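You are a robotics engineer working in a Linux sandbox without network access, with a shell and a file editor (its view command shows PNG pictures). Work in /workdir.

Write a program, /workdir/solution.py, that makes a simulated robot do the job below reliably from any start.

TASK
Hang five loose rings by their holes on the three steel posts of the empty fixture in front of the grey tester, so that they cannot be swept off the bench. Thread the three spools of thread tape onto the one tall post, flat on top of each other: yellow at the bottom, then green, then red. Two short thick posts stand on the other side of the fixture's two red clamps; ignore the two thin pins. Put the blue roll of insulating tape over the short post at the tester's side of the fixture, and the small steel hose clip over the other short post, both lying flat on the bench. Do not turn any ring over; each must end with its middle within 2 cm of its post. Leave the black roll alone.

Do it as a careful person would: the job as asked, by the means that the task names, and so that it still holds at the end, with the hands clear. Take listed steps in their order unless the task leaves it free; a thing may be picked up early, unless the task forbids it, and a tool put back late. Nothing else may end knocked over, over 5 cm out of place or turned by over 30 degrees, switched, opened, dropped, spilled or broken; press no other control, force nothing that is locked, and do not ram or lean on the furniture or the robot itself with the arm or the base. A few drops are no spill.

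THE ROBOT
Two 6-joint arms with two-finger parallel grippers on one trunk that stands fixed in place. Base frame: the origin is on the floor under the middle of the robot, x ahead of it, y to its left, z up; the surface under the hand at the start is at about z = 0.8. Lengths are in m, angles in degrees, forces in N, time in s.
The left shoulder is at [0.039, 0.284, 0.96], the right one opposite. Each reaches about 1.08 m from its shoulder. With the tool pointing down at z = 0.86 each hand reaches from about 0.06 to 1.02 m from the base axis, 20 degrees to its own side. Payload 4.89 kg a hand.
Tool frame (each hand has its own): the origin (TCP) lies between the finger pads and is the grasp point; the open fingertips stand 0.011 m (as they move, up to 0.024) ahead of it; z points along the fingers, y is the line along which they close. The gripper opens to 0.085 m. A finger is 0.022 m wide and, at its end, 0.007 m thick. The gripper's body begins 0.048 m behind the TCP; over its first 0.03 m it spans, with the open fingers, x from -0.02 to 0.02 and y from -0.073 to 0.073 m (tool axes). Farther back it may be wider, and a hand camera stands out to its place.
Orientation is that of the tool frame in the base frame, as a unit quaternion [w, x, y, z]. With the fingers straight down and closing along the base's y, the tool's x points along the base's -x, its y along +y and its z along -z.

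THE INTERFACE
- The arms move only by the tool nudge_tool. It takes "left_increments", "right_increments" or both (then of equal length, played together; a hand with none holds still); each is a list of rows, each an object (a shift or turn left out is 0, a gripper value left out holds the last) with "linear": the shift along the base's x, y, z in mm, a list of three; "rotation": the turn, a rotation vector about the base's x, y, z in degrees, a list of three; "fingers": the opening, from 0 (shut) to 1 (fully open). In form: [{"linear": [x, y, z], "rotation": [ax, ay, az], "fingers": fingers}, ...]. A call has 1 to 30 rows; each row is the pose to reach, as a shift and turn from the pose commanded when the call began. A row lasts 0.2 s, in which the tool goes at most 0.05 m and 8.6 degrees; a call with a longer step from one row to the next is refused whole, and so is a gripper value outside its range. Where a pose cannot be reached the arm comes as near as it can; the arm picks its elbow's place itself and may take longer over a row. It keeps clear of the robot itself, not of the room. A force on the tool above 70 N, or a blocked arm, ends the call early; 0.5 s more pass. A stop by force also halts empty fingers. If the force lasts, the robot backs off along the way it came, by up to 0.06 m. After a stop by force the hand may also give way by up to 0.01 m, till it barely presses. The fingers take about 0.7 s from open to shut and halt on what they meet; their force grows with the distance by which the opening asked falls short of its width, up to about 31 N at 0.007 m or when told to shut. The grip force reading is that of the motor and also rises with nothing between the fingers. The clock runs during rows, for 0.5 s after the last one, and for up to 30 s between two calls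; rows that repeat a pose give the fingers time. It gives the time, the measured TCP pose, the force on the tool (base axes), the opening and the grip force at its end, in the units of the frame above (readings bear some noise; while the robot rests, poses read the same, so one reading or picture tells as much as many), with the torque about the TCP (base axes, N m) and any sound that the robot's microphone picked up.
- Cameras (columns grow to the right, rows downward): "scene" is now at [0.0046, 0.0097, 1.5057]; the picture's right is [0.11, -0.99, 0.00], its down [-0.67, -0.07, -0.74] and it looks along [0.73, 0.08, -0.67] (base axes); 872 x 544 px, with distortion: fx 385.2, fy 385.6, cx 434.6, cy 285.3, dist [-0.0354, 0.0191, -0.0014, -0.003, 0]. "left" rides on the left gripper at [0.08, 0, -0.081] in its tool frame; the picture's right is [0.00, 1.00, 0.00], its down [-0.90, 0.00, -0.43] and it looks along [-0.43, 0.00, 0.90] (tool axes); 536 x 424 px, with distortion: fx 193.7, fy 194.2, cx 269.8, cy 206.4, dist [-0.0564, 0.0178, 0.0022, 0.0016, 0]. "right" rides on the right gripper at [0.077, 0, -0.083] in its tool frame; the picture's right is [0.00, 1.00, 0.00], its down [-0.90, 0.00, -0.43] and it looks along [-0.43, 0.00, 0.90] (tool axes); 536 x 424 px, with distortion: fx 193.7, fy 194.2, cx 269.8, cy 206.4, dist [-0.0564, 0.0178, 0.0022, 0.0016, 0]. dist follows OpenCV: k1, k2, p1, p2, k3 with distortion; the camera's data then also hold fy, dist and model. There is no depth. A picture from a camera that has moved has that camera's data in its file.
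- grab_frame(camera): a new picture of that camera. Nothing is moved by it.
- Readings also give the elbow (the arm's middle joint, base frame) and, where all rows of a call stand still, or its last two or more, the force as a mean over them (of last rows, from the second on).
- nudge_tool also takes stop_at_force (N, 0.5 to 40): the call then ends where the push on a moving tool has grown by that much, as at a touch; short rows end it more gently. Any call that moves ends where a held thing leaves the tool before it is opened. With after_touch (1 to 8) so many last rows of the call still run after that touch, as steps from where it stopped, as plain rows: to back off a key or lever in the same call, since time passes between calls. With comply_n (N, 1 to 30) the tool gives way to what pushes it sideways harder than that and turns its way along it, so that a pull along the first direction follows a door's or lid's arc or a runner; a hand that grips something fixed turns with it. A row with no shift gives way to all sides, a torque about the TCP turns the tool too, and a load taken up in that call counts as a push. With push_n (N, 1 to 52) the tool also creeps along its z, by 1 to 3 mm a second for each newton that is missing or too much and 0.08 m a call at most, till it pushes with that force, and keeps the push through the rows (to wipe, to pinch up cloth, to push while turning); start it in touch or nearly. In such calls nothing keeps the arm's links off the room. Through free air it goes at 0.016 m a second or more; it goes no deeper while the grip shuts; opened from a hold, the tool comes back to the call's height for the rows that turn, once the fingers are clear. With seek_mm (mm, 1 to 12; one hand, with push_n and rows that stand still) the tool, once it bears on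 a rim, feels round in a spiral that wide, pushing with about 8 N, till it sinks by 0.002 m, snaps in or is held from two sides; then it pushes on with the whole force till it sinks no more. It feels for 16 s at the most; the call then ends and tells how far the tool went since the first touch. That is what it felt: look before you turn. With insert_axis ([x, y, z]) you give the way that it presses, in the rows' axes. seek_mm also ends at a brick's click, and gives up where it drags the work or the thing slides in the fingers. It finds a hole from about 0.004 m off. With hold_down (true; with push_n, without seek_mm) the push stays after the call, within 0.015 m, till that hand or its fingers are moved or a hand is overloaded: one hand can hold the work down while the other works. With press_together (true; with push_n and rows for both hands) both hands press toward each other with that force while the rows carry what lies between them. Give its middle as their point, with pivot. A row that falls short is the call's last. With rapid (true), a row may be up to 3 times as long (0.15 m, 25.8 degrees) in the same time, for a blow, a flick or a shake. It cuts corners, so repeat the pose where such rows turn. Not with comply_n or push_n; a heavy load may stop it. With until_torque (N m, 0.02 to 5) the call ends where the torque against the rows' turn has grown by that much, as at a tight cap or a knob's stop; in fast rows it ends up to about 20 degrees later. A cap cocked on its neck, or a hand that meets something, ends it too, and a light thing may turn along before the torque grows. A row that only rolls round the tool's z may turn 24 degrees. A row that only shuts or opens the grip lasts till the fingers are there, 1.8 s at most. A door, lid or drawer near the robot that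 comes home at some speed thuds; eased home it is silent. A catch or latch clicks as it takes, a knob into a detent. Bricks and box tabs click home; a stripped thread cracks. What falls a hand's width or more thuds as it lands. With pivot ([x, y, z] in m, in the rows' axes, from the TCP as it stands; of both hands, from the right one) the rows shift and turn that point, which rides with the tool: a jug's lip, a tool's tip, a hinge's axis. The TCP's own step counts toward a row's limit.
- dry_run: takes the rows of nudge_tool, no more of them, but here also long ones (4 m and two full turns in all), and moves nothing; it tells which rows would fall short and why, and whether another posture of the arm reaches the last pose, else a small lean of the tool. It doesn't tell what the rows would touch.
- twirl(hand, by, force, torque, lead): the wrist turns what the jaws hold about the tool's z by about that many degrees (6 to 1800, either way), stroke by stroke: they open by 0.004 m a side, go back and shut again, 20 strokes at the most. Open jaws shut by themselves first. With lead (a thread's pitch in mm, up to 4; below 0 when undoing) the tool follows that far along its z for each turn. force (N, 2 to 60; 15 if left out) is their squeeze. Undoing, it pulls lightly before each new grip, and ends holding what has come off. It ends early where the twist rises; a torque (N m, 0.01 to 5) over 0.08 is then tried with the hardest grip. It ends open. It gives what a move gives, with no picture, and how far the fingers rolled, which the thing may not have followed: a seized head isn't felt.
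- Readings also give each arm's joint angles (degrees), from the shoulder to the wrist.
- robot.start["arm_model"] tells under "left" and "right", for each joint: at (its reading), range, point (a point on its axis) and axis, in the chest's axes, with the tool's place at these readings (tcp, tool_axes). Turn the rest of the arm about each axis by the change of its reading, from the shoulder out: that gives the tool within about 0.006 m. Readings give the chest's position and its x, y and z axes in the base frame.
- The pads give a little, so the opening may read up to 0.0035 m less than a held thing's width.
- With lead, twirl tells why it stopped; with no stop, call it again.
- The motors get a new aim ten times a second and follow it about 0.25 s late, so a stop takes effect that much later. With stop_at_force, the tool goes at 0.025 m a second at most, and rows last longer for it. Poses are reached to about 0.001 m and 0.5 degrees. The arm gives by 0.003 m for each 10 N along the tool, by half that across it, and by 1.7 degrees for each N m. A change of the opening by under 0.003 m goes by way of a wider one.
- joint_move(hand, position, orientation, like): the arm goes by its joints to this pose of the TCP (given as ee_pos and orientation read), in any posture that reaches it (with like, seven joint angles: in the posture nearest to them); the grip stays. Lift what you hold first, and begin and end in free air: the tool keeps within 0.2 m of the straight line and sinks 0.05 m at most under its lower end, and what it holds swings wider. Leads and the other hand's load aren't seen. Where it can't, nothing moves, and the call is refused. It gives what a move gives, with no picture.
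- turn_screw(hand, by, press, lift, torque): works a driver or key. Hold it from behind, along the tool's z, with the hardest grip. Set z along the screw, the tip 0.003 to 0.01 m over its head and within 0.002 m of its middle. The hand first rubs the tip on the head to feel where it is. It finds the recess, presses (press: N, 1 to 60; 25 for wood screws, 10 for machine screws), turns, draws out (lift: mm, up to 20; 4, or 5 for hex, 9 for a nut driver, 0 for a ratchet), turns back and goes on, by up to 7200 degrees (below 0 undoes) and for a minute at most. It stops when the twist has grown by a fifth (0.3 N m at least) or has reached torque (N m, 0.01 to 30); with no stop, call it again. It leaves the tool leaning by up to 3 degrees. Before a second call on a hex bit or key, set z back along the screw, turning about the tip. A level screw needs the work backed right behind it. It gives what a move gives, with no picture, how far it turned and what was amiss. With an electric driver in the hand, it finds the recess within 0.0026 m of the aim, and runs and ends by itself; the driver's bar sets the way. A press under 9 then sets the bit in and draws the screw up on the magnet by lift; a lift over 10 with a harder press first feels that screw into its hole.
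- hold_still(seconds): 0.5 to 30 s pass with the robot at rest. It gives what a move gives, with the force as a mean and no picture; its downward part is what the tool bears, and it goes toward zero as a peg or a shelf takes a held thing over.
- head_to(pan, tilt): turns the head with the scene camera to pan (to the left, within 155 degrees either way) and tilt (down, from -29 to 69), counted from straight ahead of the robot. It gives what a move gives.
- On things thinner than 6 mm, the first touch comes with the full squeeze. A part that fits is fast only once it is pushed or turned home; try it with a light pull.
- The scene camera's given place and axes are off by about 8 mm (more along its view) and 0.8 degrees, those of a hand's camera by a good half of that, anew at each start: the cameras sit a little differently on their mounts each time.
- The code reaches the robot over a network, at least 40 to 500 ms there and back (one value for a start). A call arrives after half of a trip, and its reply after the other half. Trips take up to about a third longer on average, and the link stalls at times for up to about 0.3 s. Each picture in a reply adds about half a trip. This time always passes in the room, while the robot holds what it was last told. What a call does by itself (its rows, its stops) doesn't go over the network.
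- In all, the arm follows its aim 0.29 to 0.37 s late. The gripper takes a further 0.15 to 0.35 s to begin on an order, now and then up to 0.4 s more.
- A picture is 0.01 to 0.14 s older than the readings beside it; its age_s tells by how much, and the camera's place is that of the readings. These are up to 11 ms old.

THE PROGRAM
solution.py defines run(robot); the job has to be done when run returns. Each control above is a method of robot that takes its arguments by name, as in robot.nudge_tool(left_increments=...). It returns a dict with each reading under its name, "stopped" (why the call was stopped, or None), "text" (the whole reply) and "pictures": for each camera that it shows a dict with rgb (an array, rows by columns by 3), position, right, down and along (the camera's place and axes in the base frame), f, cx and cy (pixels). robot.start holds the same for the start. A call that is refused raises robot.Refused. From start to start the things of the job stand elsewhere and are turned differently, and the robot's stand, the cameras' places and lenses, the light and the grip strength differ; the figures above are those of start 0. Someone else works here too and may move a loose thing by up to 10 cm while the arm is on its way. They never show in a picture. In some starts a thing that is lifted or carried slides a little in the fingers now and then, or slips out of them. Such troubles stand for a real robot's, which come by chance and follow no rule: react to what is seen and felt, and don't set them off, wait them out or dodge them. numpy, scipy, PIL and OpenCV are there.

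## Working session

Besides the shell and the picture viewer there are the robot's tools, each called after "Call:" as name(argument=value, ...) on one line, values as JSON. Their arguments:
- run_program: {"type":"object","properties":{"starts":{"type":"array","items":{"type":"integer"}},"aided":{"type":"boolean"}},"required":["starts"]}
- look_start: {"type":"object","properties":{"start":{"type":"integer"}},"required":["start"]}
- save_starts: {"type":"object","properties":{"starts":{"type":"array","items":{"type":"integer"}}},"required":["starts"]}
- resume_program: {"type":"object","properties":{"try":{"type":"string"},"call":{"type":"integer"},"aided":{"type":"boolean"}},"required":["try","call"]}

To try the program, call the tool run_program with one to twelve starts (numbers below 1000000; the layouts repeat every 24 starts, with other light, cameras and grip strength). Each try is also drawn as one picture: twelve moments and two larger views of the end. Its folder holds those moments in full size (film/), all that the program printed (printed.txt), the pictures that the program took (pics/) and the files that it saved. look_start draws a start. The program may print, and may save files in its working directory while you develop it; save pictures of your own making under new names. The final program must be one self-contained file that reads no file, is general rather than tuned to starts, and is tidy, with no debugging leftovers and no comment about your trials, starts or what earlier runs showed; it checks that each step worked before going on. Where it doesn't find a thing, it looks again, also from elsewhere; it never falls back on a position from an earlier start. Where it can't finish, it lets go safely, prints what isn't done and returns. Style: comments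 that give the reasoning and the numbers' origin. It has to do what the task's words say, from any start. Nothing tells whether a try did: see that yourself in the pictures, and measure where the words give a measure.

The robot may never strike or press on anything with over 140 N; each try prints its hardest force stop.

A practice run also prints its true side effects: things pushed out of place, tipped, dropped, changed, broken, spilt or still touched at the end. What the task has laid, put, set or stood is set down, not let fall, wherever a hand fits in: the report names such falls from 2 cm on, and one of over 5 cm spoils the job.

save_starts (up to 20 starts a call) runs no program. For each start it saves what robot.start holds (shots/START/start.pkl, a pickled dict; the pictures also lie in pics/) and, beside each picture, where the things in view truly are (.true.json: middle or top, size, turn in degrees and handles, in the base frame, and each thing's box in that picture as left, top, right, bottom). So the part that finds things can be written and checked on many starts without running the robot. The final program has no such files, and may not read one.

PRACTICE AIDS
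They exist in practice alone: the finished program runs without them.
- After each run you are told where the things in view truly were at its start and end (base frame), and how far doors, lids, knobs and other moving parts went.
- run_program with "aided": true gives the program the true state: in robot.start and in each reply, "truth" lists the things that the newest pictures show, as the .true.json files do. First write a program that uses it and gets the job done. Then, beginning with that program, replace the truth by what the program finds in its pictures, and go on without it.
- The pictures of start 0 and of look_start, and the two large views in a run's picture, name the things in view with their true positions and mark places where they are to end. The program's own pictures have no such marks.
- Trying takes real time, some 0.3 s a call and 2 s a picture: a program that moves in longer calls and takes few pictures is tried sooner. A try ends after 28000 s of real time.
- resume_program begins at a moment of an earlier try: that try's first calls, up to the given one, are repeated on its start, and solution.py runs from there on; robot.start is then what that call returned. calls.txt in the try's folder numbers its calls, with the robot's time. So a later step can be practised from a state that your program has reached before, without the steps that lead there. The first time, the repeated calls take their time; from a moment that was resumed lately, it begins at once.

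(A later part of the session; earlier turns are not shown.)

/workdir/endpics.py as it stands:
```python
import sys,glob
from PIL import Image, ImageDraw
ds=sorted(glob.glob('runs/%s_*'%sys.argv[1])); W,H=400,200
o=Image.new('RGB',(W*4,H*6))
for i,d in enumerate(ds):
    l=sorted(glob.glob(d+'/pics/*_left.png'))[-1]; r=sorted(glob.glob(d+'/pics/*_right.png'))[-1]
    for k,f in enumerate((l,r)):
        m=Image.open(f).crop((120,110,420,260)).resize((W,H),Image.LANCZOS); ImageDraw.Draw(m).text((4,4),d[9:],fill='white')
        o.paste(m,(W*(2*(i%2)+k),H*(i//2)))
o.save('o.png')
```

Call:
run_program(starts=[4800,4801,4802,4803,4804,4805,4806,4807,4808,4809,4810,4811])

```text
start 4800: the program ran to its end; ended at 594 s after 192 calls; force stops 0; side effects: none; picture: runs/020_start4800/film.png
truly, at the start (base frame, m): hose clip middle [0.695, -0.126, 0.804], turned 37.0 degrees; blue bench top top [0.96, 0.07, 0.8], turned -90.0 degrees; insulating tape middle [0.521, -0.113, 0.809], turned 59.0 degrees; thread tape spool middle [0.634, 0.164, 0.807], turned 113.0 degrees; thread tape spool middle [0.701, -0.034, 0.807], turned -154.0 degrees; thread tape spool middle [0.717, 0.077, 0.807], turned 125.0 degrees; insulating tape middle [0.62, 0.243, 0.809], turned -90.0 degrees; loose bypass pump outlet elbow middle [0.703, 0.321, 0.851], turned to 0.0 degrees (shut 0.0, open -90.0); pressure switch pump middle [0.764, -0.341, 0.847], turned -90.0 degrees; loose switch pump outlet elbow middle [0.703, -0.414, 0.851], turned to 0.0 degrees (shut 0.0, open -90.0); long brass hose barb middle [0.696, -0.443, 0.851], turned 90.0 degrees; test front clamp lever middle [0.745, 0.05, 0.851], turned to 42.0 degrees (shut 0.0, open 42.0); bypass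 pump middle [0.765, 0.405, 0.847], turned -90.0 degrees; test front clamp arm middle [0.787, 0.05, 0.845], turned to 80.0 degrees (shut 0.0, open 80.0); loose bypass pump inlet elbow middle [0.827, 0.321, 0.851], turned to 0.0 degrees (shut 0.0, open -90.0); red pump lead middle [0.839, -0.253, 0.806]
truly, at the end (base frame, m): hose clip middle [0.817, -0.005, 0.804], turned -99.0 degrees; blue bench top top [0.96, 0.07, 0.8], turned -90.0 degrees; insulating tape middle [0.904, -0.003, 0.809], turned 79.0 degrees; thread tape spool middle [0.839, 0.147, 0.807], turned 118.0 degrees; thread tape spool middle [0.84, 0.147, 0.822], turned -157.0 degrees; thread tape spool middle [0.84, 0.147, 0.837], turned 126.0 degrees; red pump lead middle [0.527, 0.671, 0.806]; black pump lead middle [0.533, 0.675, 0.806]; bay five front clamp lever middle [0.46, 0.811, 0.857], turned to -0.0 degrees (shut 0.0, open 42.0); bay five front clamp arm middle [0.488, 0.811, 0.824], turned to 0.0 degrees (shut 0.0, open 80.0); long brass hose barb middle [0.696, -0.443, 0.851], turned 90.0 degrees; bay five pump connector middle [0.64, 0.649, 0.807], turned -13.0 degrees; loose switch pump outlet elbow middle [0.703, -0.414, 0.851], turned to 0.0 degrees (shut 0.0, open -90.0)
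truly, parts that move: loose bypass pump outlet elbow turns from 0 (shut) to -90 (open) degrees: 0 at the start, 0 to 0 on the way, 0 at the end; loose switch pump outlet elbow turns from 0 (shut) to -90 (open) degrees: 0 at the start, 0 to 0 on the way, 0 at the end; test front clamp lever turns from 0 (shut) to 42 (open) degrees: 42 at the start, 42 to 42 on the way, 42 at the end; test front clamp arm turns from 0 (shut) to 80 (open) degrees: 80 at the start, 80 to 80 on the way, 80 at the end; loose bypass pump inlet elbow turns from 0 (shut) to -90 (open) degrees: 0 at the start, 0 to 0 on the way, 0 at the end; test rear clamp arm turns from 0 (shut) to 80 (open) degrees: 80 at the start, 80 to 80 on the way, 80 at the end; test rear clamp lever turns from 0 (shut) to 42 (open) degrees: 42 at the start, 42 to 42 on the way, 42 at the end; pump run switch turns from -18 (shut) to 18 (open) degrees: -18 at the start, -18 to -18 on the way, -18 at the end
All five rings hang on their posts.

start 4801: the program ran to its end; ended at 649 s after 194 calls; force stops 0; side effects: none; picture: runs/020_start4801/film.png
truly, at the start (base frame, m): hose clip middle [0.666, -0.147, 0.804], turned -56.0 degrees; blue bench top top [0.96, 0.07, 0.8], turned -90.0 degrees; insulating tape middle [0.552, -0.273, 0.809], turned 166.0 degrees; thread tape spool middle [0.554, 0.025, 0.807], turned -44.0 degrees; thread tape spool middle [0.498, -0.106, 0.807], turned 93.0 degrees; thread tape spool middle [0.681, -0.025, 0.807], turned 94.0 degrees; loose bypass pump outlet elbow middle [0.703, 0.321, 0.851], turned to 0.0 degrees (shut 0.0, open -90.0); insulating tape middle [0.62, 0.15, 0.809], turned -90.0 degrees; loose switch pump outlet elbow middle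 [0.703, -0.414, 0.851], turned to 0.0 degrees (shut 0.0, open -90.0); long brass hose barb middle [0.696, -0.443, 0.851], turned 90.0 degrees; bypass pump middle [0.765, 0.405, 0.847], turned -90.0 degrees; pressure switch pump middle [0.764, -0.341, 0.847], turned -90.0 degrees; loose bypass pump inlet elbow middle [0.827, 0.321, 0.851], turned to 0.0 degrees (shut 0.0, open -90.0); test front clamp lever middle [0.745, 0.05, 0.851], turned to 42.0 degrees (shut 0.0, open 42.0); loose switch pump inlet elbow middle [0.827, -0.414, 0.851], turned to 0.0 degrees (shut 0.0, open -90.0); test front clamp arm middle [0.787, 0.05, 0.845], turned to 80.0 degrees (shut 0.0, open 80.0)
truly, at the end (base frame, m): hose clip middle [0.817, -0.005, 0.804], turned -99.0 degrees; blue bench top top [0.96, 0.07, 0.8], turned -90.0 degrees; insulating tape middle [0.905, -0.003, 0.809], turned -177.0 degrees; thread tape spool middle [0.84, 0.147, 0.807], turned -44.0 degrees; thread tape spool middle [0.84, 0.147, 0.822], turned 92.0 degrees; thread tape spool middle [0.84, 0.147, 0.837], turned 95.0 degrees; red pump lead middle [0.527, 0.671, 0.806]; black pump lead middle [0.533, 0.675, 0.806]; bay five front clamp lever middle [0.46, 0.812, 0.857], turned to -0.0 degrees (shut 0.0, open 42.0); bay five front clamp arm middle [0.487, 0.812, 0.824], turned to 0.0 degrees (shut 0.0, open 80.0); long brass hose barb middle [0.696, -0.443, 0.851], turned 90.0 degrees; bay five pump connector middle [0.64, 0.649, 0.807], turned -13.0 degrees
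truly, parts that move: loose bypass pump outlet elbow turns from 0 (shut) to -90 (open) degrees: 0 at the start, 0 to 0 on the way, 0 at the end; loose switch pump outlet elbow turns from 0 (shut) to -90 (open) degrees: 0 at the start, 0 to 0 on the way, 0 at the end; loose bypass pump inlet elbow turns from 0 (shut) to -90 (open) degrees: 0 at the start, 0 to 0 on the way, 0 at the end; test front clamp lever turns from 0 (shut) to 42 (open) degrees: 42 at the start, 42 to 42 on the way, 42 at the end; loose switch pump inlet elbow turns from 0 (shut) to -90 (open) degrees: 0 at the start, 0 to 0 on the way, 0 at the end; test front clamp arm turns from 0 (shut) to 80 (open) degrees: 80 at the start, 80 to 80 on the way, 80 at the end; test rear clamp arm turns from 0 (shut) to 80 (open) degrees: 80 at the start, 80 to 80 on the way, 80 at the end; test rear clamp lever turns from 0 (shut) to 42 (open) degrees: 42 at the start, 42 to 42 on the way, 42 at the end
All five rings hang on their posts.

start 4802: the program ran to its end; ended at 641 s after 193 calls; force stops 0; side effects: none; picture: runs/020_start4802/film.png
truly, at the start (base frame, m): hose clip middle [0.635, -0.148, 0.804], turned -35.0 degrees; blue bench top top [0.91, 0.12, 0.8], turned -90.0 degrees; insulating tape middle [0.549, -0.114, 0.809], turned 128.0 degrees; thread tape spool middle [0.508, 0.097, 0.807], turned -125.0 degrees; thread tape spool middle [0.442, -0.065, 0.807], turned -73.0 degrees; thread tape spool middle [0.645, -0.003, 0.807], turned -139.0 degrees; loose switch pump outlet elbow middle [0.653, -0.364, 0.851], turned to 0.0 degrees (shut 0.0, open -90.0); long brass hose barb middle [0.646, -0.393, 0.851], turned 90.0 degrees; pressure switch pump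 middle [0.714, -0.291, 0.847], turned -90.0 degrees; loose bypass pump outlet elbow middle [0.653, 0.371, 0.851], turned to 0.0 degrees (shut 0.0, open -90.0); loose bypass pump inlet elbow middle [0.777, 0.371, 0.851], turned to 0.0 degrees (shut 0.0, open -90.0); loose switch pump inlet elbow middle [0.777, -0.364, 0.851], turned to 0.0 degrees (shut 0.0, open -90.0); bypass pump middle [0.715, 0.455, 0.847], turned -90.0 degrees; long brass hose barb middle [0.784, -0.393, 0.851], turned 90.0 degrees; insulating tape middle [0.57, 0.184, 0.809], turned -90.0 degrees; test front clamp lever middle [0.695, 0.1, 0.851], turned to 42.0 degrees (shut 0.0, open 42.0)
truly, at the end (base frame, m): hose clip middle [0.767, 0.045, 0.804], turned -100.0 degrees; blue bench top top [0.91, 0.12, 0.8], turned -90.0 degrees; insulating tape middle [0.853, 0.047, 0.809], turned 149.0 degrees; thread tape spool middle [0.79, 0.198, 0.807], turned -125.0 degrees; thread tape spool middle [0.789, 0.198, 0.822], turned -76.0 degrees; thread tape spool middle [0.79, 0.198, 0.837], turned -139.0 degrees; red pump lead middle [0.477, 0.721, 0.806]; black pump lead middle [0.483, 0.725, 0.806]; long brass hose barb middle [0.646, -0.393, 0.851], turned 90.0 degrees; loose bypass pump outlet elbow middle [0.653, 0.371, 0.851], turned to 0.0 degrees (shut 0.0, open -90.0); loose switch pump outlet elbow middle [0.653, -0.364, 0.851], turned to 0.0 degrees (shut 0.0, open -90.0); bay five pump connector middle [0.59, 0.699, 0.807], turned -13.0 degrees; bay five front clamp lever middle [0.41, 0.862, 0.857], turned to -0.0 degrees (shut 0.0, open 42.0)
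truly, parts that move: loose switch pump outlet elbow turns from 0 (shut) to -90 (open) degrees: 0 at the start, 0 to 0 on the way, 0 at the end; loose bypass pump outlet elbow turns from 0 (shut) to -90 (open) degrees: 0 at the start, 0 to 0 on the way, 0 at the end; loose bypass pump inlet elbow turns from 0 (shut) to -90 (open) degrees: 0 at the start, 0 to 0 on the way, 0 at the end; loose switch pump inlet elbow turns from 0 (shut) to -90 (open) degrees: 0 at the start, 0 to 0 on the way, 0 at the end; test front clamp lever turns from 0 (shut) to 42 (open) degrees: 42 at the start, 42 to 42 on the way, 42 at the end; test front clamp arm turns from 0 (shut) to 80 (open) degrees: 80 at the start, 80 to 80 on the way, 80 at the end; test rear clamp arm turns from 0 (shut) to 80 (open) degrees: 80 at the start, 80 to 80 on the way, 80 at the end; test rear clamp lever turns from 0 (shut) to 42 (open) degrees: 42 at the start, 42 to 42 on the way, 42 at the end
All five rings hang on their posts.

start 4803: the program ran to its end; ended at 627 s after 188 calls; force stops 0; side effects: none; picture: runs/020_start4803/film.png
truly, at the start (base frame, m): hose clip middle [0.68, -0.053, 0.804], turned -110.0 degrees; blue bench top top [0.91, 0.07, 0.8], turned -90.0 degrees; insulating tape middle [0.526, -0.116, 0.809], turned -92.0 degrees; thread tape spool middle [0.434, 0.195, 0.807], turned -110.0 degrees; thread tape spool middle [0.543, 0.074, 0.807], turned -6.0 degrees; thread tape spool middle [0.63, 0.106, 0.807], turned -57.0 degrees; loose bypass pump outlet elbow middle [0.653, 0.321, 0.851], turned to 0.0 degrees (shut 0.0, open -90.0); insulating tape middle [0.57, 0.314, 0.809], turned -90.0 degrees; bypass pump middle [0.715, 0.405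, 0.847], turned -90.0 degrees; pressure switch pump middle [0.714, -0.341, 0.847], turned -90.0 degrees; loose bypass pump inlet elbow middle [0.777, 0.321, 0.851], turned to 0.0 degrees (shut 0.0, open -90.0); loose switch pump outlet elbow middle [0.653, -0.414, 0.851], turned to 0.0 degrees (shut 0.0, open -90.0); long brass hose barb middle [0.646, -0.443, 0.851], turned 90.0 degrees; test front clamp lever middle [0.695, 0.05, 0.851], turned to 42.0 degrees (shut 0.0, open 42.0); red pump lead middle [0.789, -0.253, 0.806]; black pump lead middle [0.792, -0.247, 0.806]
truly, at the end (base frame, m): hose clip middle [0.767, -0.006, 0.804], turned -99.0 degrees; blue bench top top [0.91, 0.07, 0.8], turned -90.0 degrees; insulating tape middle [0.854, -0.003, 0.809], turned -67.0 degrees; thread tape spool middle [0.789, 0.148, 0.807], turned -111.0 degrees; thread tape spool middle [0.789, 0.147, 0.822], turned -6.0 degrees; thread tape spool middle [0.79, 0.148, 0.837], turned -57.0 degrees; red pump lead middle [0.477, 0.671, 0.806]; black pump lead middle [0.483, 0.675, 0.806]; bay five front clamp lever middle [0.41, 0.811, 0.857], turned to -0.0 degrees (shut 0.0, open 42.0); long brass hose barb middle [0.646, -0.443, 0.851], turned 90.0 degrees; bay five pump connector middle [0.59, 0.649, 0.807], turned -13.0 degrees; loose switch pump outlet elbow middle [0.653, -0.414, 0.851], turned to 0.0 degrees (shut 0.0, open -90.0); bay five front clamp arm middle [0.438, 0.811, 0.824], turned to 0.0 degrees (shut 0.0, open 80.0); insulating tape middle [0.57, 0.314, 0.809], turned -90.0 degrees; pressure switch pump middle [0.492, 0.842, 0.847], turned 90.0 degrees; loose bypass pump outlet elbow middle [0.653, 0.321, 0.851], turned to 0.0 degrees (shut 0.0, open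 -90.0)
truly, parts that move: loose bypass pump outlet elbow turns from 0 (shut) to -90 (open) degrees: 0 at the start, 0 to 0 on the way, 0 at the end; loose bypass pump inlet elbow turns from 0 (shut) to -90 (open) degrees: 0 at the start, 0 to 0 on the way, 0 at the end; loose switch pump outlet elbow turns from 0 (shut) to -90 (open) degrees: 0 at the start, 0 to 0 on the way, 0 at the end; test front clamp lever turns from 0 (shut) to 42 (open) degrees: 42 at the start, 42 to 42 on the way, 42 at the end; test front clamp arm turns from 0 (shut) to 80 (open) degrees: 80 at the start, 80 to 80 on the way, 80 at the end; test rear clamp arm turns from 0 (shut) to 80 (open) degrees: 80 at the start, 80 to 80 on the way, 80 at the end; test rear clamp lever turns from 0 (shut) to 42 (open) degrees: 42 at the start, 42 to 42 on the way, 42 at the end; pump run switch turns from -18 (shut) to 18 (open) degrees: -18 at the start, -18 to -18 on the way, -18 at the end
All five rings hang on their posts.

start 4804: the program ran to its end; ended at 690 s after 191 calls; force stops 0; side effects: none; picture: runs/020_start4804/film.png
truly, at the start (base frame, m): hose clip middle [0.615, 0.021, 0.804], turned -102.0 degrees; blue bench top top [0.86, 0.12, 0.8], turned -90.0 degrees; insulating tape middle [0.437, 0.005, 0.809], turned 148.0 degrees; thread tape spool middle [0.512, 0.18, 0.807], turned -152.0 degrees; thread tape spool middle [0.544, 0.05, 0.807], turned -90.0 degrees; thread tape spool middle [0.634, 0.1, 0.807], turned -90.0 degrees; loose bypass pump outlet elbow middle [0.603, 0.371, 0.851], turned to 0.0 degrees (shut 0.0, open -90.0); insulating tape middle [0.564, 0.26, 0.809], turned -90.0 degrees; loose bypass pump inlet elbow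 middle [0.727, 0.371, 0.851], turned to 0.0 degrees (shut 0.0, open -90.0); pressure switch pump middle [0.664, -0.291, 0.847], turned -90.0 degrees; bypass pump middle [0.665, 0.455, 0.847], turned -90.0 degrees; test front clamp lever middle [0.645, 0.1, 0.851], turned to 42.0 degrees (shut 0.0, open 42.0); test front clamp arm middle [0.687, 0.1, 0.845], turned to 80.0 degrees (shut 0.0, open 80.0); loose switch pump outlet elbow middle [0.603, -0.364, 0.851], turned to 0.0 degrees (shut 0.0, open -90.0); loose bypass pump connector middle [0.773, 0.408, 0.807], turned -86.0 degrees; long brass hose barb middle [0.596, -0.393, 0.851], turned 90.0 degrees
truly, at the end (base frame, m): hose clip middle [0.717, 0.045, 0.804], turned -99.0 degrees; blue bench top top [0.86, 0.12, 0.8], turned -90.0 degrees; insulating tape middle [0.804, 0.047, 0.809], turned 178.0 degrees; thread tape spool middle [0.739, 0.197, 0.807], turned -153.0 degrees; thread tape spool middle [0.74, 0.198, 0.822], turned -88.0 degrees; thread tape spool middle [0.745, 0.193, 0.837], turned -96.0 degrees; red pump lead middle [0.427, 0.721, 0.806]; long brass hose barb middle [0.596, -0.393, 0.851], turned 90.0 degrees; black pump lead middle [0.433, 0.725, 0.806]; loose bypass pump outlet elbow middle [0.603, 0.371, 0.851], turned to 0.0 degrees (shut 0.0, open -90.0); loose switch pump outlet elbow middle [0.603, -0.364, 0.851], turned to 0.0 degrees (shut 0.0, open -90.0); bay five pump connector middle [0.54, 0.699, 0.807], turned -13.0 degrees; bypass pump middle [0.665, 0.455, 0.847], turned -90.0 degrees
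truly, parts that move: loose bypass pump outlet elbow turns from 0 (shut) to -90 (open) degrees: 0 at the start, 0 to 0 on the way, 0 at the end; loose bypass pump inlet elbow turns from 0 (shut) to -90 (open) degrees: 0 at the start, 0 to 0 on the way, 0 at the end; test front clamp lever turns from 0 (shut) to 42 (open) degrees: 42 at the start, 42 to 42 on the way, 42 at the end; test front clamp arm turns from 0 (shut) to 80 (open) degrees: 80 at the start, 80 to 80 on the way, 80 at the end; loose switch pump outlet elbow turns from 0 (shut) to -90 (open) degrees: 0 at the start, 0 to 0 on the way, 0 at the end; test rear clamp arm turns from 0 (shut) to 80 (open) degrees: 80 at the start, 80 to 80 on the way, 80 at the end; test rear clamp lever turns from 0 (shut) to 42 (open) degrees: 42 at the start, 42 to 42 on the way, 42 at the end; vacuum gauge needle turns from -122 (shut) to 122 (open) degrees: -120 at the start, -120 to -120 on the way, -120 at the end
All five rings hang on their posts.

start 4805: the program ran to its end; ended at 623 s after 200 calls; force stops 0; side effects: none; picture: runs/020_start4805/film.png
truly, at the start (base frame, m): hose clip middle [0.716, -0.05, 0.804], turned -25.0 degrees; blue bench top top [0.96, 0.07, 0.8], turned -90.0 degrees; insulating tape middle [0.641, -0.018, 0.809], turned -76.0 degrees; thread tape spool middle [0.575, 0.198, 0.807], turned -37.0 degrees; thread tape spool middle [0.528, 0.08, 0.807], turned -12.0 degrees; thread tape spool middle [0.7, 0.127, 0.807], turned -173.0 degrees; loose bypass pump outlet elbow middle [0.703, 0.321, 0.851], turned to 0.0 degrees (shut 0.0, open -90.0); insulating tape middle [0.62, 0.351, 0.809], turned -90.0 degrees; bypass pump middle [0.765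, 0.405, 0.847], turned -90.0 degrees; loose bypass pump inlet elbow middle [0.827, 0.321, 0.851], turned to 0.0 degrees (shut 0.0, open -90.0); pressure switch pump middle [0.764, -0.341, 0.847], turned -90.0 degrees; loose switch pump outlet elbow middle [0.703, -0.414, 0.851], turned to 0.0 degrees (shut 0.0, open -90.0); loose bypass pump connector middle [0.873, 0.358, 0.807], turned -86.0 degrees; test front clamp lever middle [0.745, 0.05, 0.851], turned to 42.0 degrees (shut 0.0, open 42.0); long brass hose barb middle [0.696, -0.443, 0.851], turned 90.0 degrees; red pump lead middle [0.839, -0.253, 0.806]
truly, at the end (base frame, m): hose clip middle [0.817, -0.005, 0.804], turned -100.0 degrees; blue bench top top [0.96, 0.07, 0.8], turned -90.0 degrees; insulating tape middle [0.904, -0.003, 0.809], turned -59.0 degrees; thread tape spool middle [0.841, 0.148, 0.807], turned -36.0 degrees; thread tape spool middle [0.84, 0.148, 0.822], turned -7.0 degrees; thread tape spool middle [0.84, 0.148, 0.837], turned -174.0 degrees; red pump lead middle [0.527, 0.671, 0.806]; black pump lead middle [0.533, 0.675, 0.806]; bay five front clamp lever middle [0.46, 0.811, 0.857], turned to -0.0 degrees (shut 0.0, open 42.0); bay five front clamp arm middle [0.488, 0.811, 0.824], turned to 0.0 degrees (shut 0.0, open 80.0); long brass hose barb middle [0.696, -0.443, 0.851], turned 90.0 degrees; insulating tape middle [0.62, 0.351, 0.809], turned -90.0 degrees; bay five pump connector middle [0.64, 0.649, 0.807], turned -13.0 degrees; loose switch pump outlet elbow middle [0.703, -0.414, 0.851], turned to 0.0 degrees (shut 0.0, open -90.0)
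truly, parts that move: loose bypass pump outlet elbow turns from 0 (shut) to -90 (open) degrees: 0 at the start, 0 to 0 on the way, 0 at the end; loose bypass pump inlet elbow turns from 0 (shut) to -90 (open) degrees: 0 at the start, 0 to 0 on the way, 0 at the end; loose switch pump outlet elbow turns from 0 (shut) to -90 (open) degrees: 0 at the start, 0 to 0 on the way, 0 at the end; test front clamp lever turns from 0 (shut) to 42 (open) degrees: 42 at the start, 42 to 42 on the way, 42 at the end; test front clamp arm turns from 0 (shut) to 80 (open) degrees: 80 at the start, 80 to 80 on the way, 80 at the end; test rear clamp arm turns from 0 (shut) to 80 (open) degrees: 80 at the start, 80 to 80 on the way, 80 at the end; test rear clamp lever turns from 0 (shut) to 42 (open) degrees: 42 at the start, 42 to 42 on the way, 42 at the end; pump run switch turns from -18 (shut) to 18 (open) degrees: -18 at the start, -18 to -18 on the way, -18 at the end
Trouble: the blue roll left the fingers.
All five rings hang on their posts.

start 4806: the program ran to its end; ended at 702 s after 219 calls; force stops 0; side effects: none; picture: runs/020_start4806/film.png
truly, at the start (base frame, m): hose clip middle [0.471, -0.122, 0.804], turned -90.0 degrees; blue bench top top [0.86, 0.02, 0.8], turned -90.0 degrees; insulating tape middle [0.439, -0.198, 0.809], turned -167.0 degrees; thread tape spool middle [0.35, 0.06, 0.807], turned -47.0 degrees; thread tape spool middle [0.37, -0.073, 0.807], turned -28.0 degrees; thread tape spool middle [0.46, 0.0, 0.807], turned -90.0 degrees; pressure switch pump middle [0.664, -0.391, 0.847], turned -90.0 degrees; loose switch pump inlet elbow middle [0.727, -0.464, 0.851], turned to 0.0 degrees (shut 0.0, open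 -90.0); loose switch pump outlet elbow middle [0.603, -0.464, 0.851], turned to 0.0 degrees (shut 0.0, open -90.0); long brass hose barb middle [0.734, -0.493, 0.851], turned 90.0 degrees; loose bypass pump outlet elbow middle [0.603, 0.271, 0.851], turned to 0.0 degrees (shut 0.0, open -90.0); red pump lead middle [0.739, -0.303, 0.806]; long brass hose barb middle [0.596, -0.493, 0.851], turned 90.0 degrees; black pump lead middle [0.742, -0.297, 0.806]; loose switch pump connector middle [0.773, -0.427, 0.807], turned -86.0 degrees; loose bypass pump inlet elbow middle [0.727, 0.271, 0.851], turned to 0.0 degrees (shut 0.0, open -90.0)
truly, at the end (base frame, m): hose clip middle [0.717, -0.055, 0.804], turned -99.0 degrees; blue bench top top [0.86, 0.02, 0.8], turned -90.0 degrees; insulating tape middle [0.804, -0.053, 0.809], turned -136.0 degrees; thread tape spool middle [0.739, 0.098, 0.807], turned -47.0 degrees; thread tape spool middle [0.74, 0.097, 0.822], turned -44.0 degrees; thread tape spool middle [0.739, 0.098, 0.837], turned -87.0 degrees; red pump lead middle [0.427, 0.621, 0.806]; black pump lead middle [0.433, 0.625, 0.806]; bay five front clamp lever middle [0.36, 0.761, 0.857], turned to -0.0 degrees (shut 0.0, open 42.0); long brass hose barb middle [0.596, -0.493, 0.851], turned 90.0 degrees; loose switch pump outlet elbow middle [0.603, -0.464, 0.851], turned to 0.0 degrees (shut 0.0, open -90.0); bay five pump connector middle [0.54, 0.599, 0.807], turned -13.0 degrees; bay five front clamp arm middle [0.388, 0.761, 0.824], turned to 0.0 degrees (shut 0.0, open 80.0); pressure switch pump middle [0.442, 0.792, 0.847], turned 90.0 degrees; bay five rear clamp lever middle [0.524, 0.761, 0.857], turned to -0.0 degrees (shut 0.0, open 42.0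); bay five rear clamp arm middle [0.497, 0.761, 0.824], turned to 0.0 degrees (shut 0.0, open 80.0)
truly, parts that move: loose switch pump inlet elbow turns from 0 (shut) to -90 (open) degrees: 0 at the start, 0 to 0 on the way, 0 at the end; loose switch pump outlet elbow turns from 0 (shut) to -90 (open) degrees: 0 at the start, 0 to 0 on the way, 0 at the end; loose bypass pump outlet elbow turns from 0 (shut) to -90 (open) degrees: 0 at the start, 0 to 0 on the way, 0 at the end; loose bypass pump inlet elbow turns from 0 (shut) to -90 (open) degrees: 0 at the start, 0 to 0 on the way, 0 at the end; test front clamp lever turns from 0 (shut) to 42 (open) degrees: 42 at the start, 42 to 42 on the way, 42 at the end; test front clamp arm turns from 0 (shut) to 80 (open) degrees: 80 at the start, 80 to 80 on the way, 80 at the end; test rear clamp arm turns from 0 (shut) to 80 (open) degrees: 80 at the start, 80 to 80 on the way, 80 at the end; test rear clamp lever turns from 0 (shut) to 42 (open) degrees: 42 at the start, 42 to 42 on the way, 42 at the end
Trouble: the green spool is no longer between the fingers.
Trouble: the hose clip has slid too far in the fingers.
All five rings hang on their posts.

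start 4807: the program ran to its end; ended at 648 s after 205 calls; force stops 0; side effects: none; picture: runs/020_start4807/film.png
truly, at the start (base frame, m): hose clip middle [0.514, -0.072, 0.804], turned -90.0 degrees; blue bench top top [0.91, 0.07, 0.8], turned -90.0 degrees; insulating tape middle [0.414, -0.153, 0.809], turned 104.0 degrees; thread tape spool middle [0.412, 0.081, 0.807], turned 79.0 degrees; thread tape spool middle [0.43, -0.009, 0.807], turned -170.0 degrees; thread tape spool middle [0.613, 0.027, 0.807], turned 80.0 degrees; loose bypass pump outlet elbow middle [0.653, 0.321, 0.851], turned to 0.0 degrees (shut 0.0, open -90.0); loose bypass pump inlet elbow middle [0.777, 0.321, 0.851], turned to 0.0 degrees (shut 0.0, open -90.0); insulating tape middle [0.433, 0.21, 0.809], turned -90.0 degrees; bypass pump middle [0.715, 0.405, 0.847], turned -90.0 degrees; pressure switch pump middle [0.714, -0.341, 0.847], turned -90.0 degrees; loose switch pump outlet elbow middle [0.653, -0.414, 0.851], turned to 0.0 degrees (shut 0.0, open -90.0); test front clamp lever middle [0.695, 0.05, 0.851], turned to 42.0 degrees (shut 0.0, open 42.0); long brass hose barb middle [0.646, -0.443, 0.851], turned 90.0 degrees; test front clamp arm middle [0.737, 0.05, 0.845], turned to 80.0 degrees (shut 0.0, open 80.0); loose bypass pump connector middle [0.823, 0.358, 0.807], turned -86.0 degrees
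truly, at the end (base frame, m): hose clip middle [0.767, -0.005, 0.804], turned -99.0 degrees; blue bench top top [0.91, 0.07, 0.8], turned -90.0 degrees; insulating tape middle [0.854, -0.002, 0.809], turned 135.0 degrees; thread tape spool middle [0.79, 0.149, 0.807], turned 78.0 degrees; thread tape spool middle [0.789, 0.148, 0.822], turned -178.0 degrees; thread tape spool middle [0.789, 0.147, 0.837], turned 80.0 degrees; red pump lead middle [0.477, 0.671, 0.806]; black pump lead middle [0.483, 0.675, 0.806]; bay five front clamp lever middle [0.41, 0.811, 0.857], turned to -0.0 degrees (shut 0.0, open 42.0); long brass hose barb middle [0.646, -0.443, 0.851], turned 90.0 degrees; bay five pump connector middle [0.59, 0.649, 0.807], turned -13.0 degrees; loose switch pump outlet elbow middle [0.653, -0.414, 0.851], turned to 0.0 degrees (shut 0.0, open -90.0); bay five front clamp arm middle [0.438, 0.811, 0.824], turned to 0.0 degrees (shut 0.0, open 80.0); pressure switch pump middle [0.492, 0.842, 0.847], turned 90.0 degrees; loose bypass pump outlet elbow middle [0.653, 0.321, 0.851], turned to 0.0 degrees (shut 0.0, open -90.0); insulating tape middle [0.433, 0.21, 0.809], turned -90.0 degrees
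truly, parts that move: loose bypass pump outlet elbow turns from 0 (shut) to -90 (open) degrees: 0 at the start, 0 to 0 on the way, 0 at the end; loose bypass pump inlet elbow turns from 0 (shut) to -90 (open) degrees: 0 at the start, 0 to 0 on the way, 0 at the end; loose switch pump outlet elbow turns from 0 (shut) to -90 (open) degrees: 0 at the start, 0 to 0 on the way, 0 at the end; test front clamp lever turns from 0 (shut) to 42 (open) degrees: 42 at the start, 42 to 42 on the way, 42 at the end; test front clamp arm turns from 0 (shut) to 80 (open) degrees: 80 at the start, 80 to 80 on the way, 80 at the end; test rear clamp arm turns from 0 (shut) to 80 (open) degrees: 80 at the start, 80 to 80 on the way, 80 at the end; test rear clamp lever turns from 0 (shut) to 42 (open) degrees: 42 at the start, 42 to 42 on the way, 42 at the end; pump run switch turns from -18 (shut) to 18 (open) degrees: -18 at the start, -18 to -18 on the way, -18 at the end
Trouble: the green spool left the fingers.
All five rings hang on their posts.

start 4808: the program ran to its end; ended at 677 s after 208 calls; force stops 0; side effects: none; picture: runs/020_start4808/film.png
truly, at the start (base frame, m): hose clip middle [0.619, 0.007, 0.804], turned -5.0 degrees; blue bench top top [0.86, 0.07, 0.8], turned -90.0 degrees; insulating tape middle [0.506, -0.077, 0.809], turned -152.0 degrees; thread tape spool middle [0.514, 0.225, 0.807], turned 93.0 degrees; thread tape spool middle [0.428, 0.109, 0.807], turned 148.0 degrees; thread tape spool middle [0.607, 0.175, 0.807], turned -140.0 degrees; loose bypass pump outlet elbow middle [0.603, 0.321, 0.851], turned to 0.0 degrees (shut 0.0, open -90.0); loose bypass pump inlet elbow middle [0.727, 0.321, 0.851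], turned to 0.0 degrees (shut 0.0, open -90.0); bypass pump middle [0.665, 0.405, 0.847], turned -90.0 degrees; pressure switch pump middle [0.664, -0.341, 0.847], turned -90.0 degrees; black pump lead middle [0.742, -0.247, 0.806]; red pump lead middle [0.739, -0.253, 0.806]; insulating tape middle [0.52, 0.307, 0.809], turned -90.0 degrees; test front clamp lever middle [0.645, 0.05, 0.851], turned to 42.0 degrees (shut 0.0, open 42.0); test front clamp arm middle [0.687, 0.05, 0.845], turned to 80.0 degrees (shut 0.0, open 80.0); green suction coupling middle [0.845, -0.182, 0.811], turned 4.0 degrees
truly, at the end (base frame, m): hose clip middle [0.718, -0.002, 0.805], turned 3.0 degrees; blue bench top top [0.86, 0.07, 0.8], turned -90.0 degrees; insulating tape middle [0.804, -0.002, 0.809], turned -121.0 degrees; thread tape spool middle [0.74, 0.148, 0.807], turned 94.0 degrees; thread tape spool middle [0.739, 0.147, 0.822], turned 143.0 degrees; thread tape spool middle [0.739, 0.148, 0.837], turned -132.0 degrees; red pump lead middle [0.427, 0.671, 0.806]; black pump lead middle [0.433, 0.675, 0.806]; long brass hose barb middle [0.596, -0.443, 0.851], turned 90.0 degrees; loose switch pump outlet elbow middle [0.603, -0.414, 0.851], turned to 0.0 degrees (shut 0.0, open -90.0); bay five pump connector middle [0.54, 0.649, 0.807], turned -13.0 degrees; insulating tape middle [0.52, 0.307, 0.809], turned -90.0 degrees; loose bypass pump outlet elbow middle [0.603, 0.321, 0.851], turned to 0.0 degrees (shut 0.0, open -90.0); pressure switch pump middle [0.442, 0.842, 0.847], turned 90.0 degrees; bay five rear clamp lever middle [0.524, 0.811, 0.857], turned to -0.0 degrees (shut 0.0, open 42.0); bypass pump middle [0.665, 0.405, 0.847], turned -90.0 degrees
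truly, parts that move: loose bypass pump outlet elbow turns from 0 (shut) to -90 (open) degrees: 0 at the start, 0 to 0 on the way, 0 at the end; loose bypass pump inlet elbow turns from 0 (shut) to -90 (open) degrees: 0 at the start, 0 to 0 on the way, 0 at the end; test front clamp lever turns from 0 (shut) to 42 (open) degrees: 42 at the start, 42 to 42 on the way, 42 at the end; test front clamp arm turns from 0 (shut) to 80 (open) degrees: 80 at the start, 80 to 80 on the way, 80 at the end; loose switch pump outlet elbow turns from 0 (shut) to -90 (open) degrees: 0 at the start, 0 to 0 on the way, 0 at the end; test rear clamp arm turns from 0 (shut) to 80 (open) degrees: 80 at the start, 80 to 80 on the way, 80 at the end; test rear clamp lever turns from 0 (shut) to 42 (open) degrees: 42 at the start, 42 to 42 on the way, 42 at the end; pump run switch turns from -18 (shut) to 18 (open) degrees: -18 at the start, -18 to -18 on the way, -18 at the end
Trouble: the hose clip left the fingers.
All five rings hang on their posts.

start 4809: the program ran to its end; ended at 696 s after 190 calls; force stops 0; side effects: none; picture: runs/020_start4809/film.png
truly, at the start (base frame, m): hose clip middle [0.62, -0.081, 0.804], turned 37.0 degrees; blue bench top top [0.91, 0.07, 0.8], turned -90.0 degrees; insulating tape middle [0.589, -0.268, 0.809], turned -31.0 degrees; thread tape spool middle [0.427, 0.003, 0.807], turned -4.0 degrees; thread tape spool middle [0.508, -0.071, 0.807], turned -127.0 degrees; thread tape spool middle [0.64, -0.018, 0.807], turned -90.0 degrees; loose switch pump outlet elbow middle [0.653, -0.414, 0.851], turned to 0.0 degrees (shut 0.0, open -90.0); pressure switch pump middle [0.714, -0.341, 0.847], turned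 -90.0 degrees; long brass hose barb middle [0.646, -0.443, 0.851], turned 90.0 degrees; loose switch pump inlet elbow middle [0.777, -0.414, 0.851], turned to 0.0 degrees (shut 0.0, open -90.0); insulating tape middle [0.57, 0.142, 0.809], turned -90.0 degrees; long brass hose barb middle [0.784, -0.443, 0.851], turned 90.0 degrees; test front clamp lever middle [0.695, 0.05, 0.851], turned to 42.0 degrees (shut 0.0, open 42.0); red pump lead middle [0.789, -0.253, 0.806]; black pump lead middle [0.792, -0.247, 0.806]; loose switch pump connector middle [0.823, -0.377, 0.807], turned -86.0 degrees
truly, at the end (base frame, m): hose clip middle [0.767, -0.005, 0.804], turned -99.0 degrees; blue bench top top [0.91, 0.07, 0.8], turned -90.0 degrees; insulating tape middle [0.853, -0.003, 0.809], turned -1.0 degrees; thread tape spool middle [0.79, 0.147, 0.807], turned -4.0 degrees; thread tape spool middle [0.79, 0.147, 0.822], turned -130.0 degrees; thread tape spool middle [0.79, 0.148, 0.837], turned -90.0 degrees; red pump lead middle [0.477, 0.671, 0.806]; black pump lead middle [0.483, 0.675, 0.806]; bay five front clamp lever middle [0.41, 0.811, 0.857], turned to -0.0 degrees (shut 0.0, open 42.0); long brass hose barb middle [0.646, -0.443, 0.851], turned 90.0 degrees; bay five pump connector middle [0.59, 0.649, 0.807], turned -13.0 degrees; loose switch pump outlet elbow middle [0.653, -0.414, 0.851], turned to 0.0 degrees (shut 0.0, open -90.0); pressure switch pump middle [0.492, 0.842, 0.847], turned 90.0 degrees; loose bypass pump outlet elbow middle [0.653, 0.321, 0.851], turned to 0.0 degrees (shut 0.0, open -90.0); bay five rear clamp lever middle [0.574, 0.811, 0.857], turned to -0.0 degrees (shut 0.0, open 42.0)
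truly, parts that move: loose switch pump outlet elbow turns from 0 (shut) to -90 (open) degrees: 0 at the start, 0 to 0 on the way, 0 at the end; loose switch pump inlet elbow turns from 0 (shut) to -90 (open) degrees: 0 at the start, 0 to 0 on the way, 0 at the end; test front clamp lever turns from 0 (shut) to 42 (open) degrees: 42 at the start, 42 to 42 on the way, 42 at the end; loose bypass pump outlet elbow turns from 0 (shut) to -90 (open) degrees: 0 at the start, 0 to 0 on the way, 0 at the end; test front clamp arm turns from 0 (shut) to 80 (open) degrees: 80 at the start, 80 to 80 on the way, 80 at the end; loose bypass pump inlet elbow turns from 0 (shut) to -90 (open) degrees: 0 at the start, 0 to 0 on the way, 0 at the end; test rear clamp arm turns from 0 (shut) to 80 (open) degrees: 80 at the start, 80 to 80 on the way, 80 at the end; test rear clamp lever turns from 0 (shut) to 42 (open) degrees: 42 at the start, 42 to 42 on the way, 42 at the end
All five rings hang on their posts.

start 4810: the program ran to its end; ended at 676 s after 189 calls; force stops 0; side effects: none; picture: runs/020_start4810/film.png
truly, at the start (base frame, m): hose clip middle [0.563, -0.122, 0.804], turned -90.0 degrees; blue bench top top [0.96, 0.02, 0.8], turned -90.0 degrees; insulating tape middle [0.502, -0.269, 0.809], turned 148.0 degrees; thread tape spool middle [0.478, 0.031, 0.807], turned 172.0 degrees; thread tape spool middle [0.442, -0.056, 0.807], turned 77.0 degrees; thread tape spool middle [0.552, 0.0, 0.807], turned -90.0 degrees; loose bypass pump outlet elbow middle [0.703, 0.271, 0.851], turned to 0.0 degrees (shut 0.0, open -90.0); pressure switch pump middle [0.764, -0.391, 0.847], turned -90.0 degrees; loose switch pump outlet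 elbow middle [0.703, -0.464, 0.851], turned to 0.0 degrees (shut 0.0, open -90.0); long brass hose barb middle [0.696, -0.493, 0.851], turned 90.0 degrees; insulating tape middle [0.482, 0.16, 0.809], turned -90.0 degrees; loose switch pump inlet elbow middle [0.827, -0.464, 0.851], turned to 0.0 degrees (shut 0.0, open -90.0); bypass pump middle [0.765, 0.355, 0.847], turned -90.0 degrees; long brass hose barb middle [0.834, -0.493, 0.851], turned 90.0 degrees; loose bypass pump inlet elbow middle [0.827, 0.271, 0.851], turned to 0.0 degrees (shut 0.0, open -90.0); red pump lead middle [0.839, -0.303, 0.806]
truly, at the end (base frame, m): hose clip middle [0.818, -0.055, 0.804], turned -89.0 degrees; blue bench top top [0.96, 0.02, 0.8], turned -90.0 degrees; insulating tape middle [0.903, -0.053, 0.809], turned 169.0 degrees; thread tape spool middle [0.84, 0.097, 0.807], turned 173.0 degrees; thread tape spool middle [0.84, 0.096, 0.822], turned 77.0 degrees; thread tape spool middle [0.84, 0.097, 0.837], turned -87.0 degrees; red pump lead middle [0.527, 0.621, 0.806]; bay five front clamp lever middle [0.46, 0.762, 0.857], turned to -0.0 degrees (shut 0.0, open 42.0); black pump lead middle [0.533, 0.625, 0.806]; bay five front clamp arm middle [0.487, 0.762, 0.824], turned to 0.0 degrees (shut 0.0, open 80.0); pressure switch pump middle [0.542, 0.792, 0.847], turned 90.0 degrees; bay five pump connector middle [0.64, 0.599, 0.807], turned -13.0 degrees; long brass hose barb middle [0.696, -0.493, 0.851], turned 90.0 degrees; loose switch pump outlet elbow middle [0.703, -0.464, 0.851], turned to 0.0 degrees (shut 0.0, open -90.0); bay five rear clamp lever middle [0.624, 0.762, 0.857], turned to -0.0 degrees (shut 0.0, open 42.0)
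truly, parts that move: loose bypass pump outlet elbow turns from 0 (shut) to -90 (open) degrees: 0 at the start, 0 to 0 on the way, 0 at the end; loose switch pump outlet elbow turns from 0 (shut) to -90 (open) degrees: 0 at the start, 0 to 0 on the way, 0 at the end; loose switch pump inlet elbow turns from 0 (shut) to -90 (open) degrees: 0 at the start, 0 to 0 on the way, 0 at the end; loose bypass pump inlet elbow turns from 0 (shut) to -90 (open) degrees: 0 at the start, 0 to 0 on the way, 0 at the end; test front clamp lever turns from 0 (shut) to 42 (open) degrees: 42 at the start, 42 to 42 on the way, 42 at the end; test front clamp arm turns from 0 (shut) to 80 (open) degrees: 80 at the start, 80 to 80 on the way, 80 at the end; test rear clamp arm turns from 0 (shut) to 80 (open) degrees: 80 at the start, 80 to 80 on the way, 80 at the end; test rear clamp lever turns from 0 (shut) to 42 (open) degrees: 42 at the start, 42 to 42 on the way, 42 at the end
All five rings hang on their posts.

start 4811: the program ran to its end; ended at 596 s after 189 calls; force stops 0; side effects: none; picture: runs/020_start4811/film.png
truly, at the start (base frame, m): hose clip middle [0.719, -0.044, 0.804], turned -49.0 degrees; blue bench top top [0.91, 0.07, 0.8], turned -90.0 degrees; insulating tape middle [0.532, -0.117, 0.809], turned -6.0 degrees; thread tape spool middle [0.503, 0.072, 0.807], turned -80.0 degrees; thread tape spool middle [0.616, -0.085, 0.807], turned -91.0 degrees; thread tape spool middle [0.673, 0.023, 0.807], turned -108.0 degrees; loose switch pump outlet elbow middle [0.653, -0.414, 0.851], turned to 0.0 degrees (shut 0.0, open -90.0); pressure switch pump middle [0.714, -0.341, 0.847], turned -90.0 degrees; long brass hose barb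 middle [0.646, -0.443, 0.851], turned 90.0 degrees; insulating tape middle [0.57, 0.16, 0.809], turned -90.0 degrees; loose bypass pump outlet elbow middle [0.653, 0.321, 0.851], turned to 0.0 degrees (shut 0.0, open -90.0); loose switch pump inlet elbow middle [0.777, -0.414, 0.851], turned to 0.0 degrees (shut 0.0, open -90.0); long brass hose barb middle [0.784, -0.443, 0.851], turned 90.0 degrees; red pump lead middle [0.789, -0.253, 0.806]; black pump lead middle [0.792, -0.247, 0.806]; test front clamp lever middle [0.695, 0.05, 0.851], turned to 42.0 degrees (shut 0.0, open 42.0)
truly, at the end (base frame, m): hose clip middle [0.767, -0.006, 0.804], turned -100.0 degrees; blue bench top top [0.91, 0.07, 0.8], turned -90.0 degrees; insulating tape middle [0.854, -0.003, 0.809], turned 24.0 degrees; thread tape spool middle [0.789, 0.148, 0.807], turned -79.0 degrees; thread tape spool middle [0.789, 0.147, 0.822], turned -90.0 degrees; thread tape spool middle [0.79, 0.149, 0.837], turned -107.0 degrees; red pump lead middle [0.477, 0.671, 0.806]; black pump lead middle [0.483, 0.675, 0.806]; bay five front clamp lever middle [0.41, 0.811, 0.857], turned to -0.0 degrees (shut 0.0, open 42.0); long brass hose barb middle [0.646, -0.443, 0.851], turned 90.0 degrees; bay five pump connector middle [0.59, 0.649, 0.807], turned -13.0 degrees; loose switch pump outlet elbow middle [0.653, -0.414, 0.851], turned to 0.0 degrees (shut 0.0, open -90.0); bay five front clamp arm middle [0.438, 0.811, 0.824], turned to 0.0 degrees (shut 0.0, open 80.0); pressure switch pump middle [0.492, 0.842, 0.847], turned 90.0 degrees; loose bypass pump outlet elbow middle [0.653, 0.321, 0.851], turned to 0.0 degrees (shut 0.0, open -90.0); bay five rear clamp lever middle [0.574, 0.811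, 0.857], turned to -0.0 degrees (shut 0.0, open 42.0)
truly, parts that move: loose switch pump outlet elbow turns from 0 (shut) to -90 (open) degrees: 0 at the start, 0 to 0 on the way, 0 at the end; loose bypass pump outlet elbow turns from 0 (shut) to -90 (open) degrees: 0 at the start, 0 to 0 on the way, 0 at the end; loose switch pump inlet elbow turns from 0 (shut) to -90 (open) degrees: 0 at the start, 0 to 0 on the way, 0 at the end; test front clamp lever turns from 0 (shut) to 42 (open) degrees: 42 at the start, 42 to 42 on the way, 42 at the end; loose bypass pump inlet elbow turns from 0 (shut) to -90 (open) degrees: 0 at the start, 0 to 0 on the way, 0 at the end; test front clamp arm turns from 0 (shut) to 80 (open) degrees: 80 at the start, 80 to 80 on the way, 80 at the end; test rear clamp arm turns from 0 (shut) to 80 (open) degrees: 80 at the start, 80 to 80 on the way, 80 at the end; test rear clamp lever turns from 0 (shut) to 42 (open) degrees: 42 at the start, 42 to 42 on the way, 42 at the end
All five rings hang on their posts.
```

```bash
cd /workdir && python3 endpics.py 020 && ls runs/020_start4804 runs/020_start4804/film runs/020_start4808/film && for s in 4804 4805 4806 4807 4808; do echo == $s; cat runs/020_start$s/printed.txt; done; grep -n "^[A-Z_]* *=" solution.py | head -70
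```

```text
runs/020_start4804:
calls.txt
film
film.png
pics
printed.txt
solution.py

runs/020_start4804/film:
00_0s.png
01_25s.png
02_52s.png
03_69s.png
04_99s.png
05_170s.png
06_221s.png
07_284s.png
08_376s.png
09_448s.png
10_565s.png
11_690s.png

runs/020_start4808/film:
00_0s.png
01_28s.png
02_50s.png
03_74s.png
04_115s.png
05_179s.png
06_220s.png
07_290s.png
08_364s.png
09_463s.png
10_562s.png
11_677s.png
== 4804
All five rings hang on their posts.
== 4805
Trouble: the blue roll left the fingers.
All five rings hang on their posts.
== 4806
Trouble: the green spool is no longer between the fingers.
Trouble: the hose clip has slid too far in the fingers.
All five rings hang on their posts.
== 4807
Trouble: the green spool left the fingers.
All five rings hang on their posts.
== 4808
Trouble: the hose clip left the fingers.
All five rings hang on their posts.
21:UP = np.array([0.0, 0.0, 1.0])
76:POSTS = {"tall": (-0.020, 0.097, 0.055), "far": (0.043, -0.053, 0.022),
78:POST_RADIUS = 0.005
79:NUT = 0.004  # the height of the nut at the foot of each post
80:HANDLE = (0.129, 0.0, 0.072)  # the middle of the rear clamp's red handle
81:CLAMP_FOOT = (0.080, 0.0, 0.005)
126:CLIP_SCREW = ((0.0095, 0.0165), (-0.009, 0.013))  # screw and housing: outward, sideways
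143:OPEN = 0.085
144:PAD_HALF_WIDTH = 0.011
145:PLAY = 0.014  # by how much the fingers stand wider than a ring that they come down on
492:FLAT = (1, 1, 1e-5, 1e-4, 1e-4)  # priors for a ring that is known to lie flat at its height
493:TIPPED = (1, 1, 1e-5, 0.3, 0.3)
494:LOOSE = (1, 1, 0.01, 0.3, 0.3)
495:ASKEW = np.radians(8)  # a fitted tilt scatters by up to half of this
596:LOWEST_MAPPED = 0.025
781:HOVER = 0.05  # how far over its grip the hand looks at a ring
783:CELL = 0.005  # of the maps
784:SWERVES = (-0.18, -0.12, -0.06, 0.06, 0.12, 0.18)
787:NO_WAY = Way(-1.0, None, None)
788:NO_POINTS = np.empty((0, 3))
1016:STATED_BENCH = 0.8
1017:SURVEY = [(0.47, 0.27, 0), (0.49, 0.05, 0), (0.78, 0.05, 0), (0.75, 0.27, -30)]  # x, y, yaw
1018:ROUND_FIXTURE = [(40, 0), (-20, 15), (-80, 15), (-140, 0)]  # yaw, lean; both for the left hand
```

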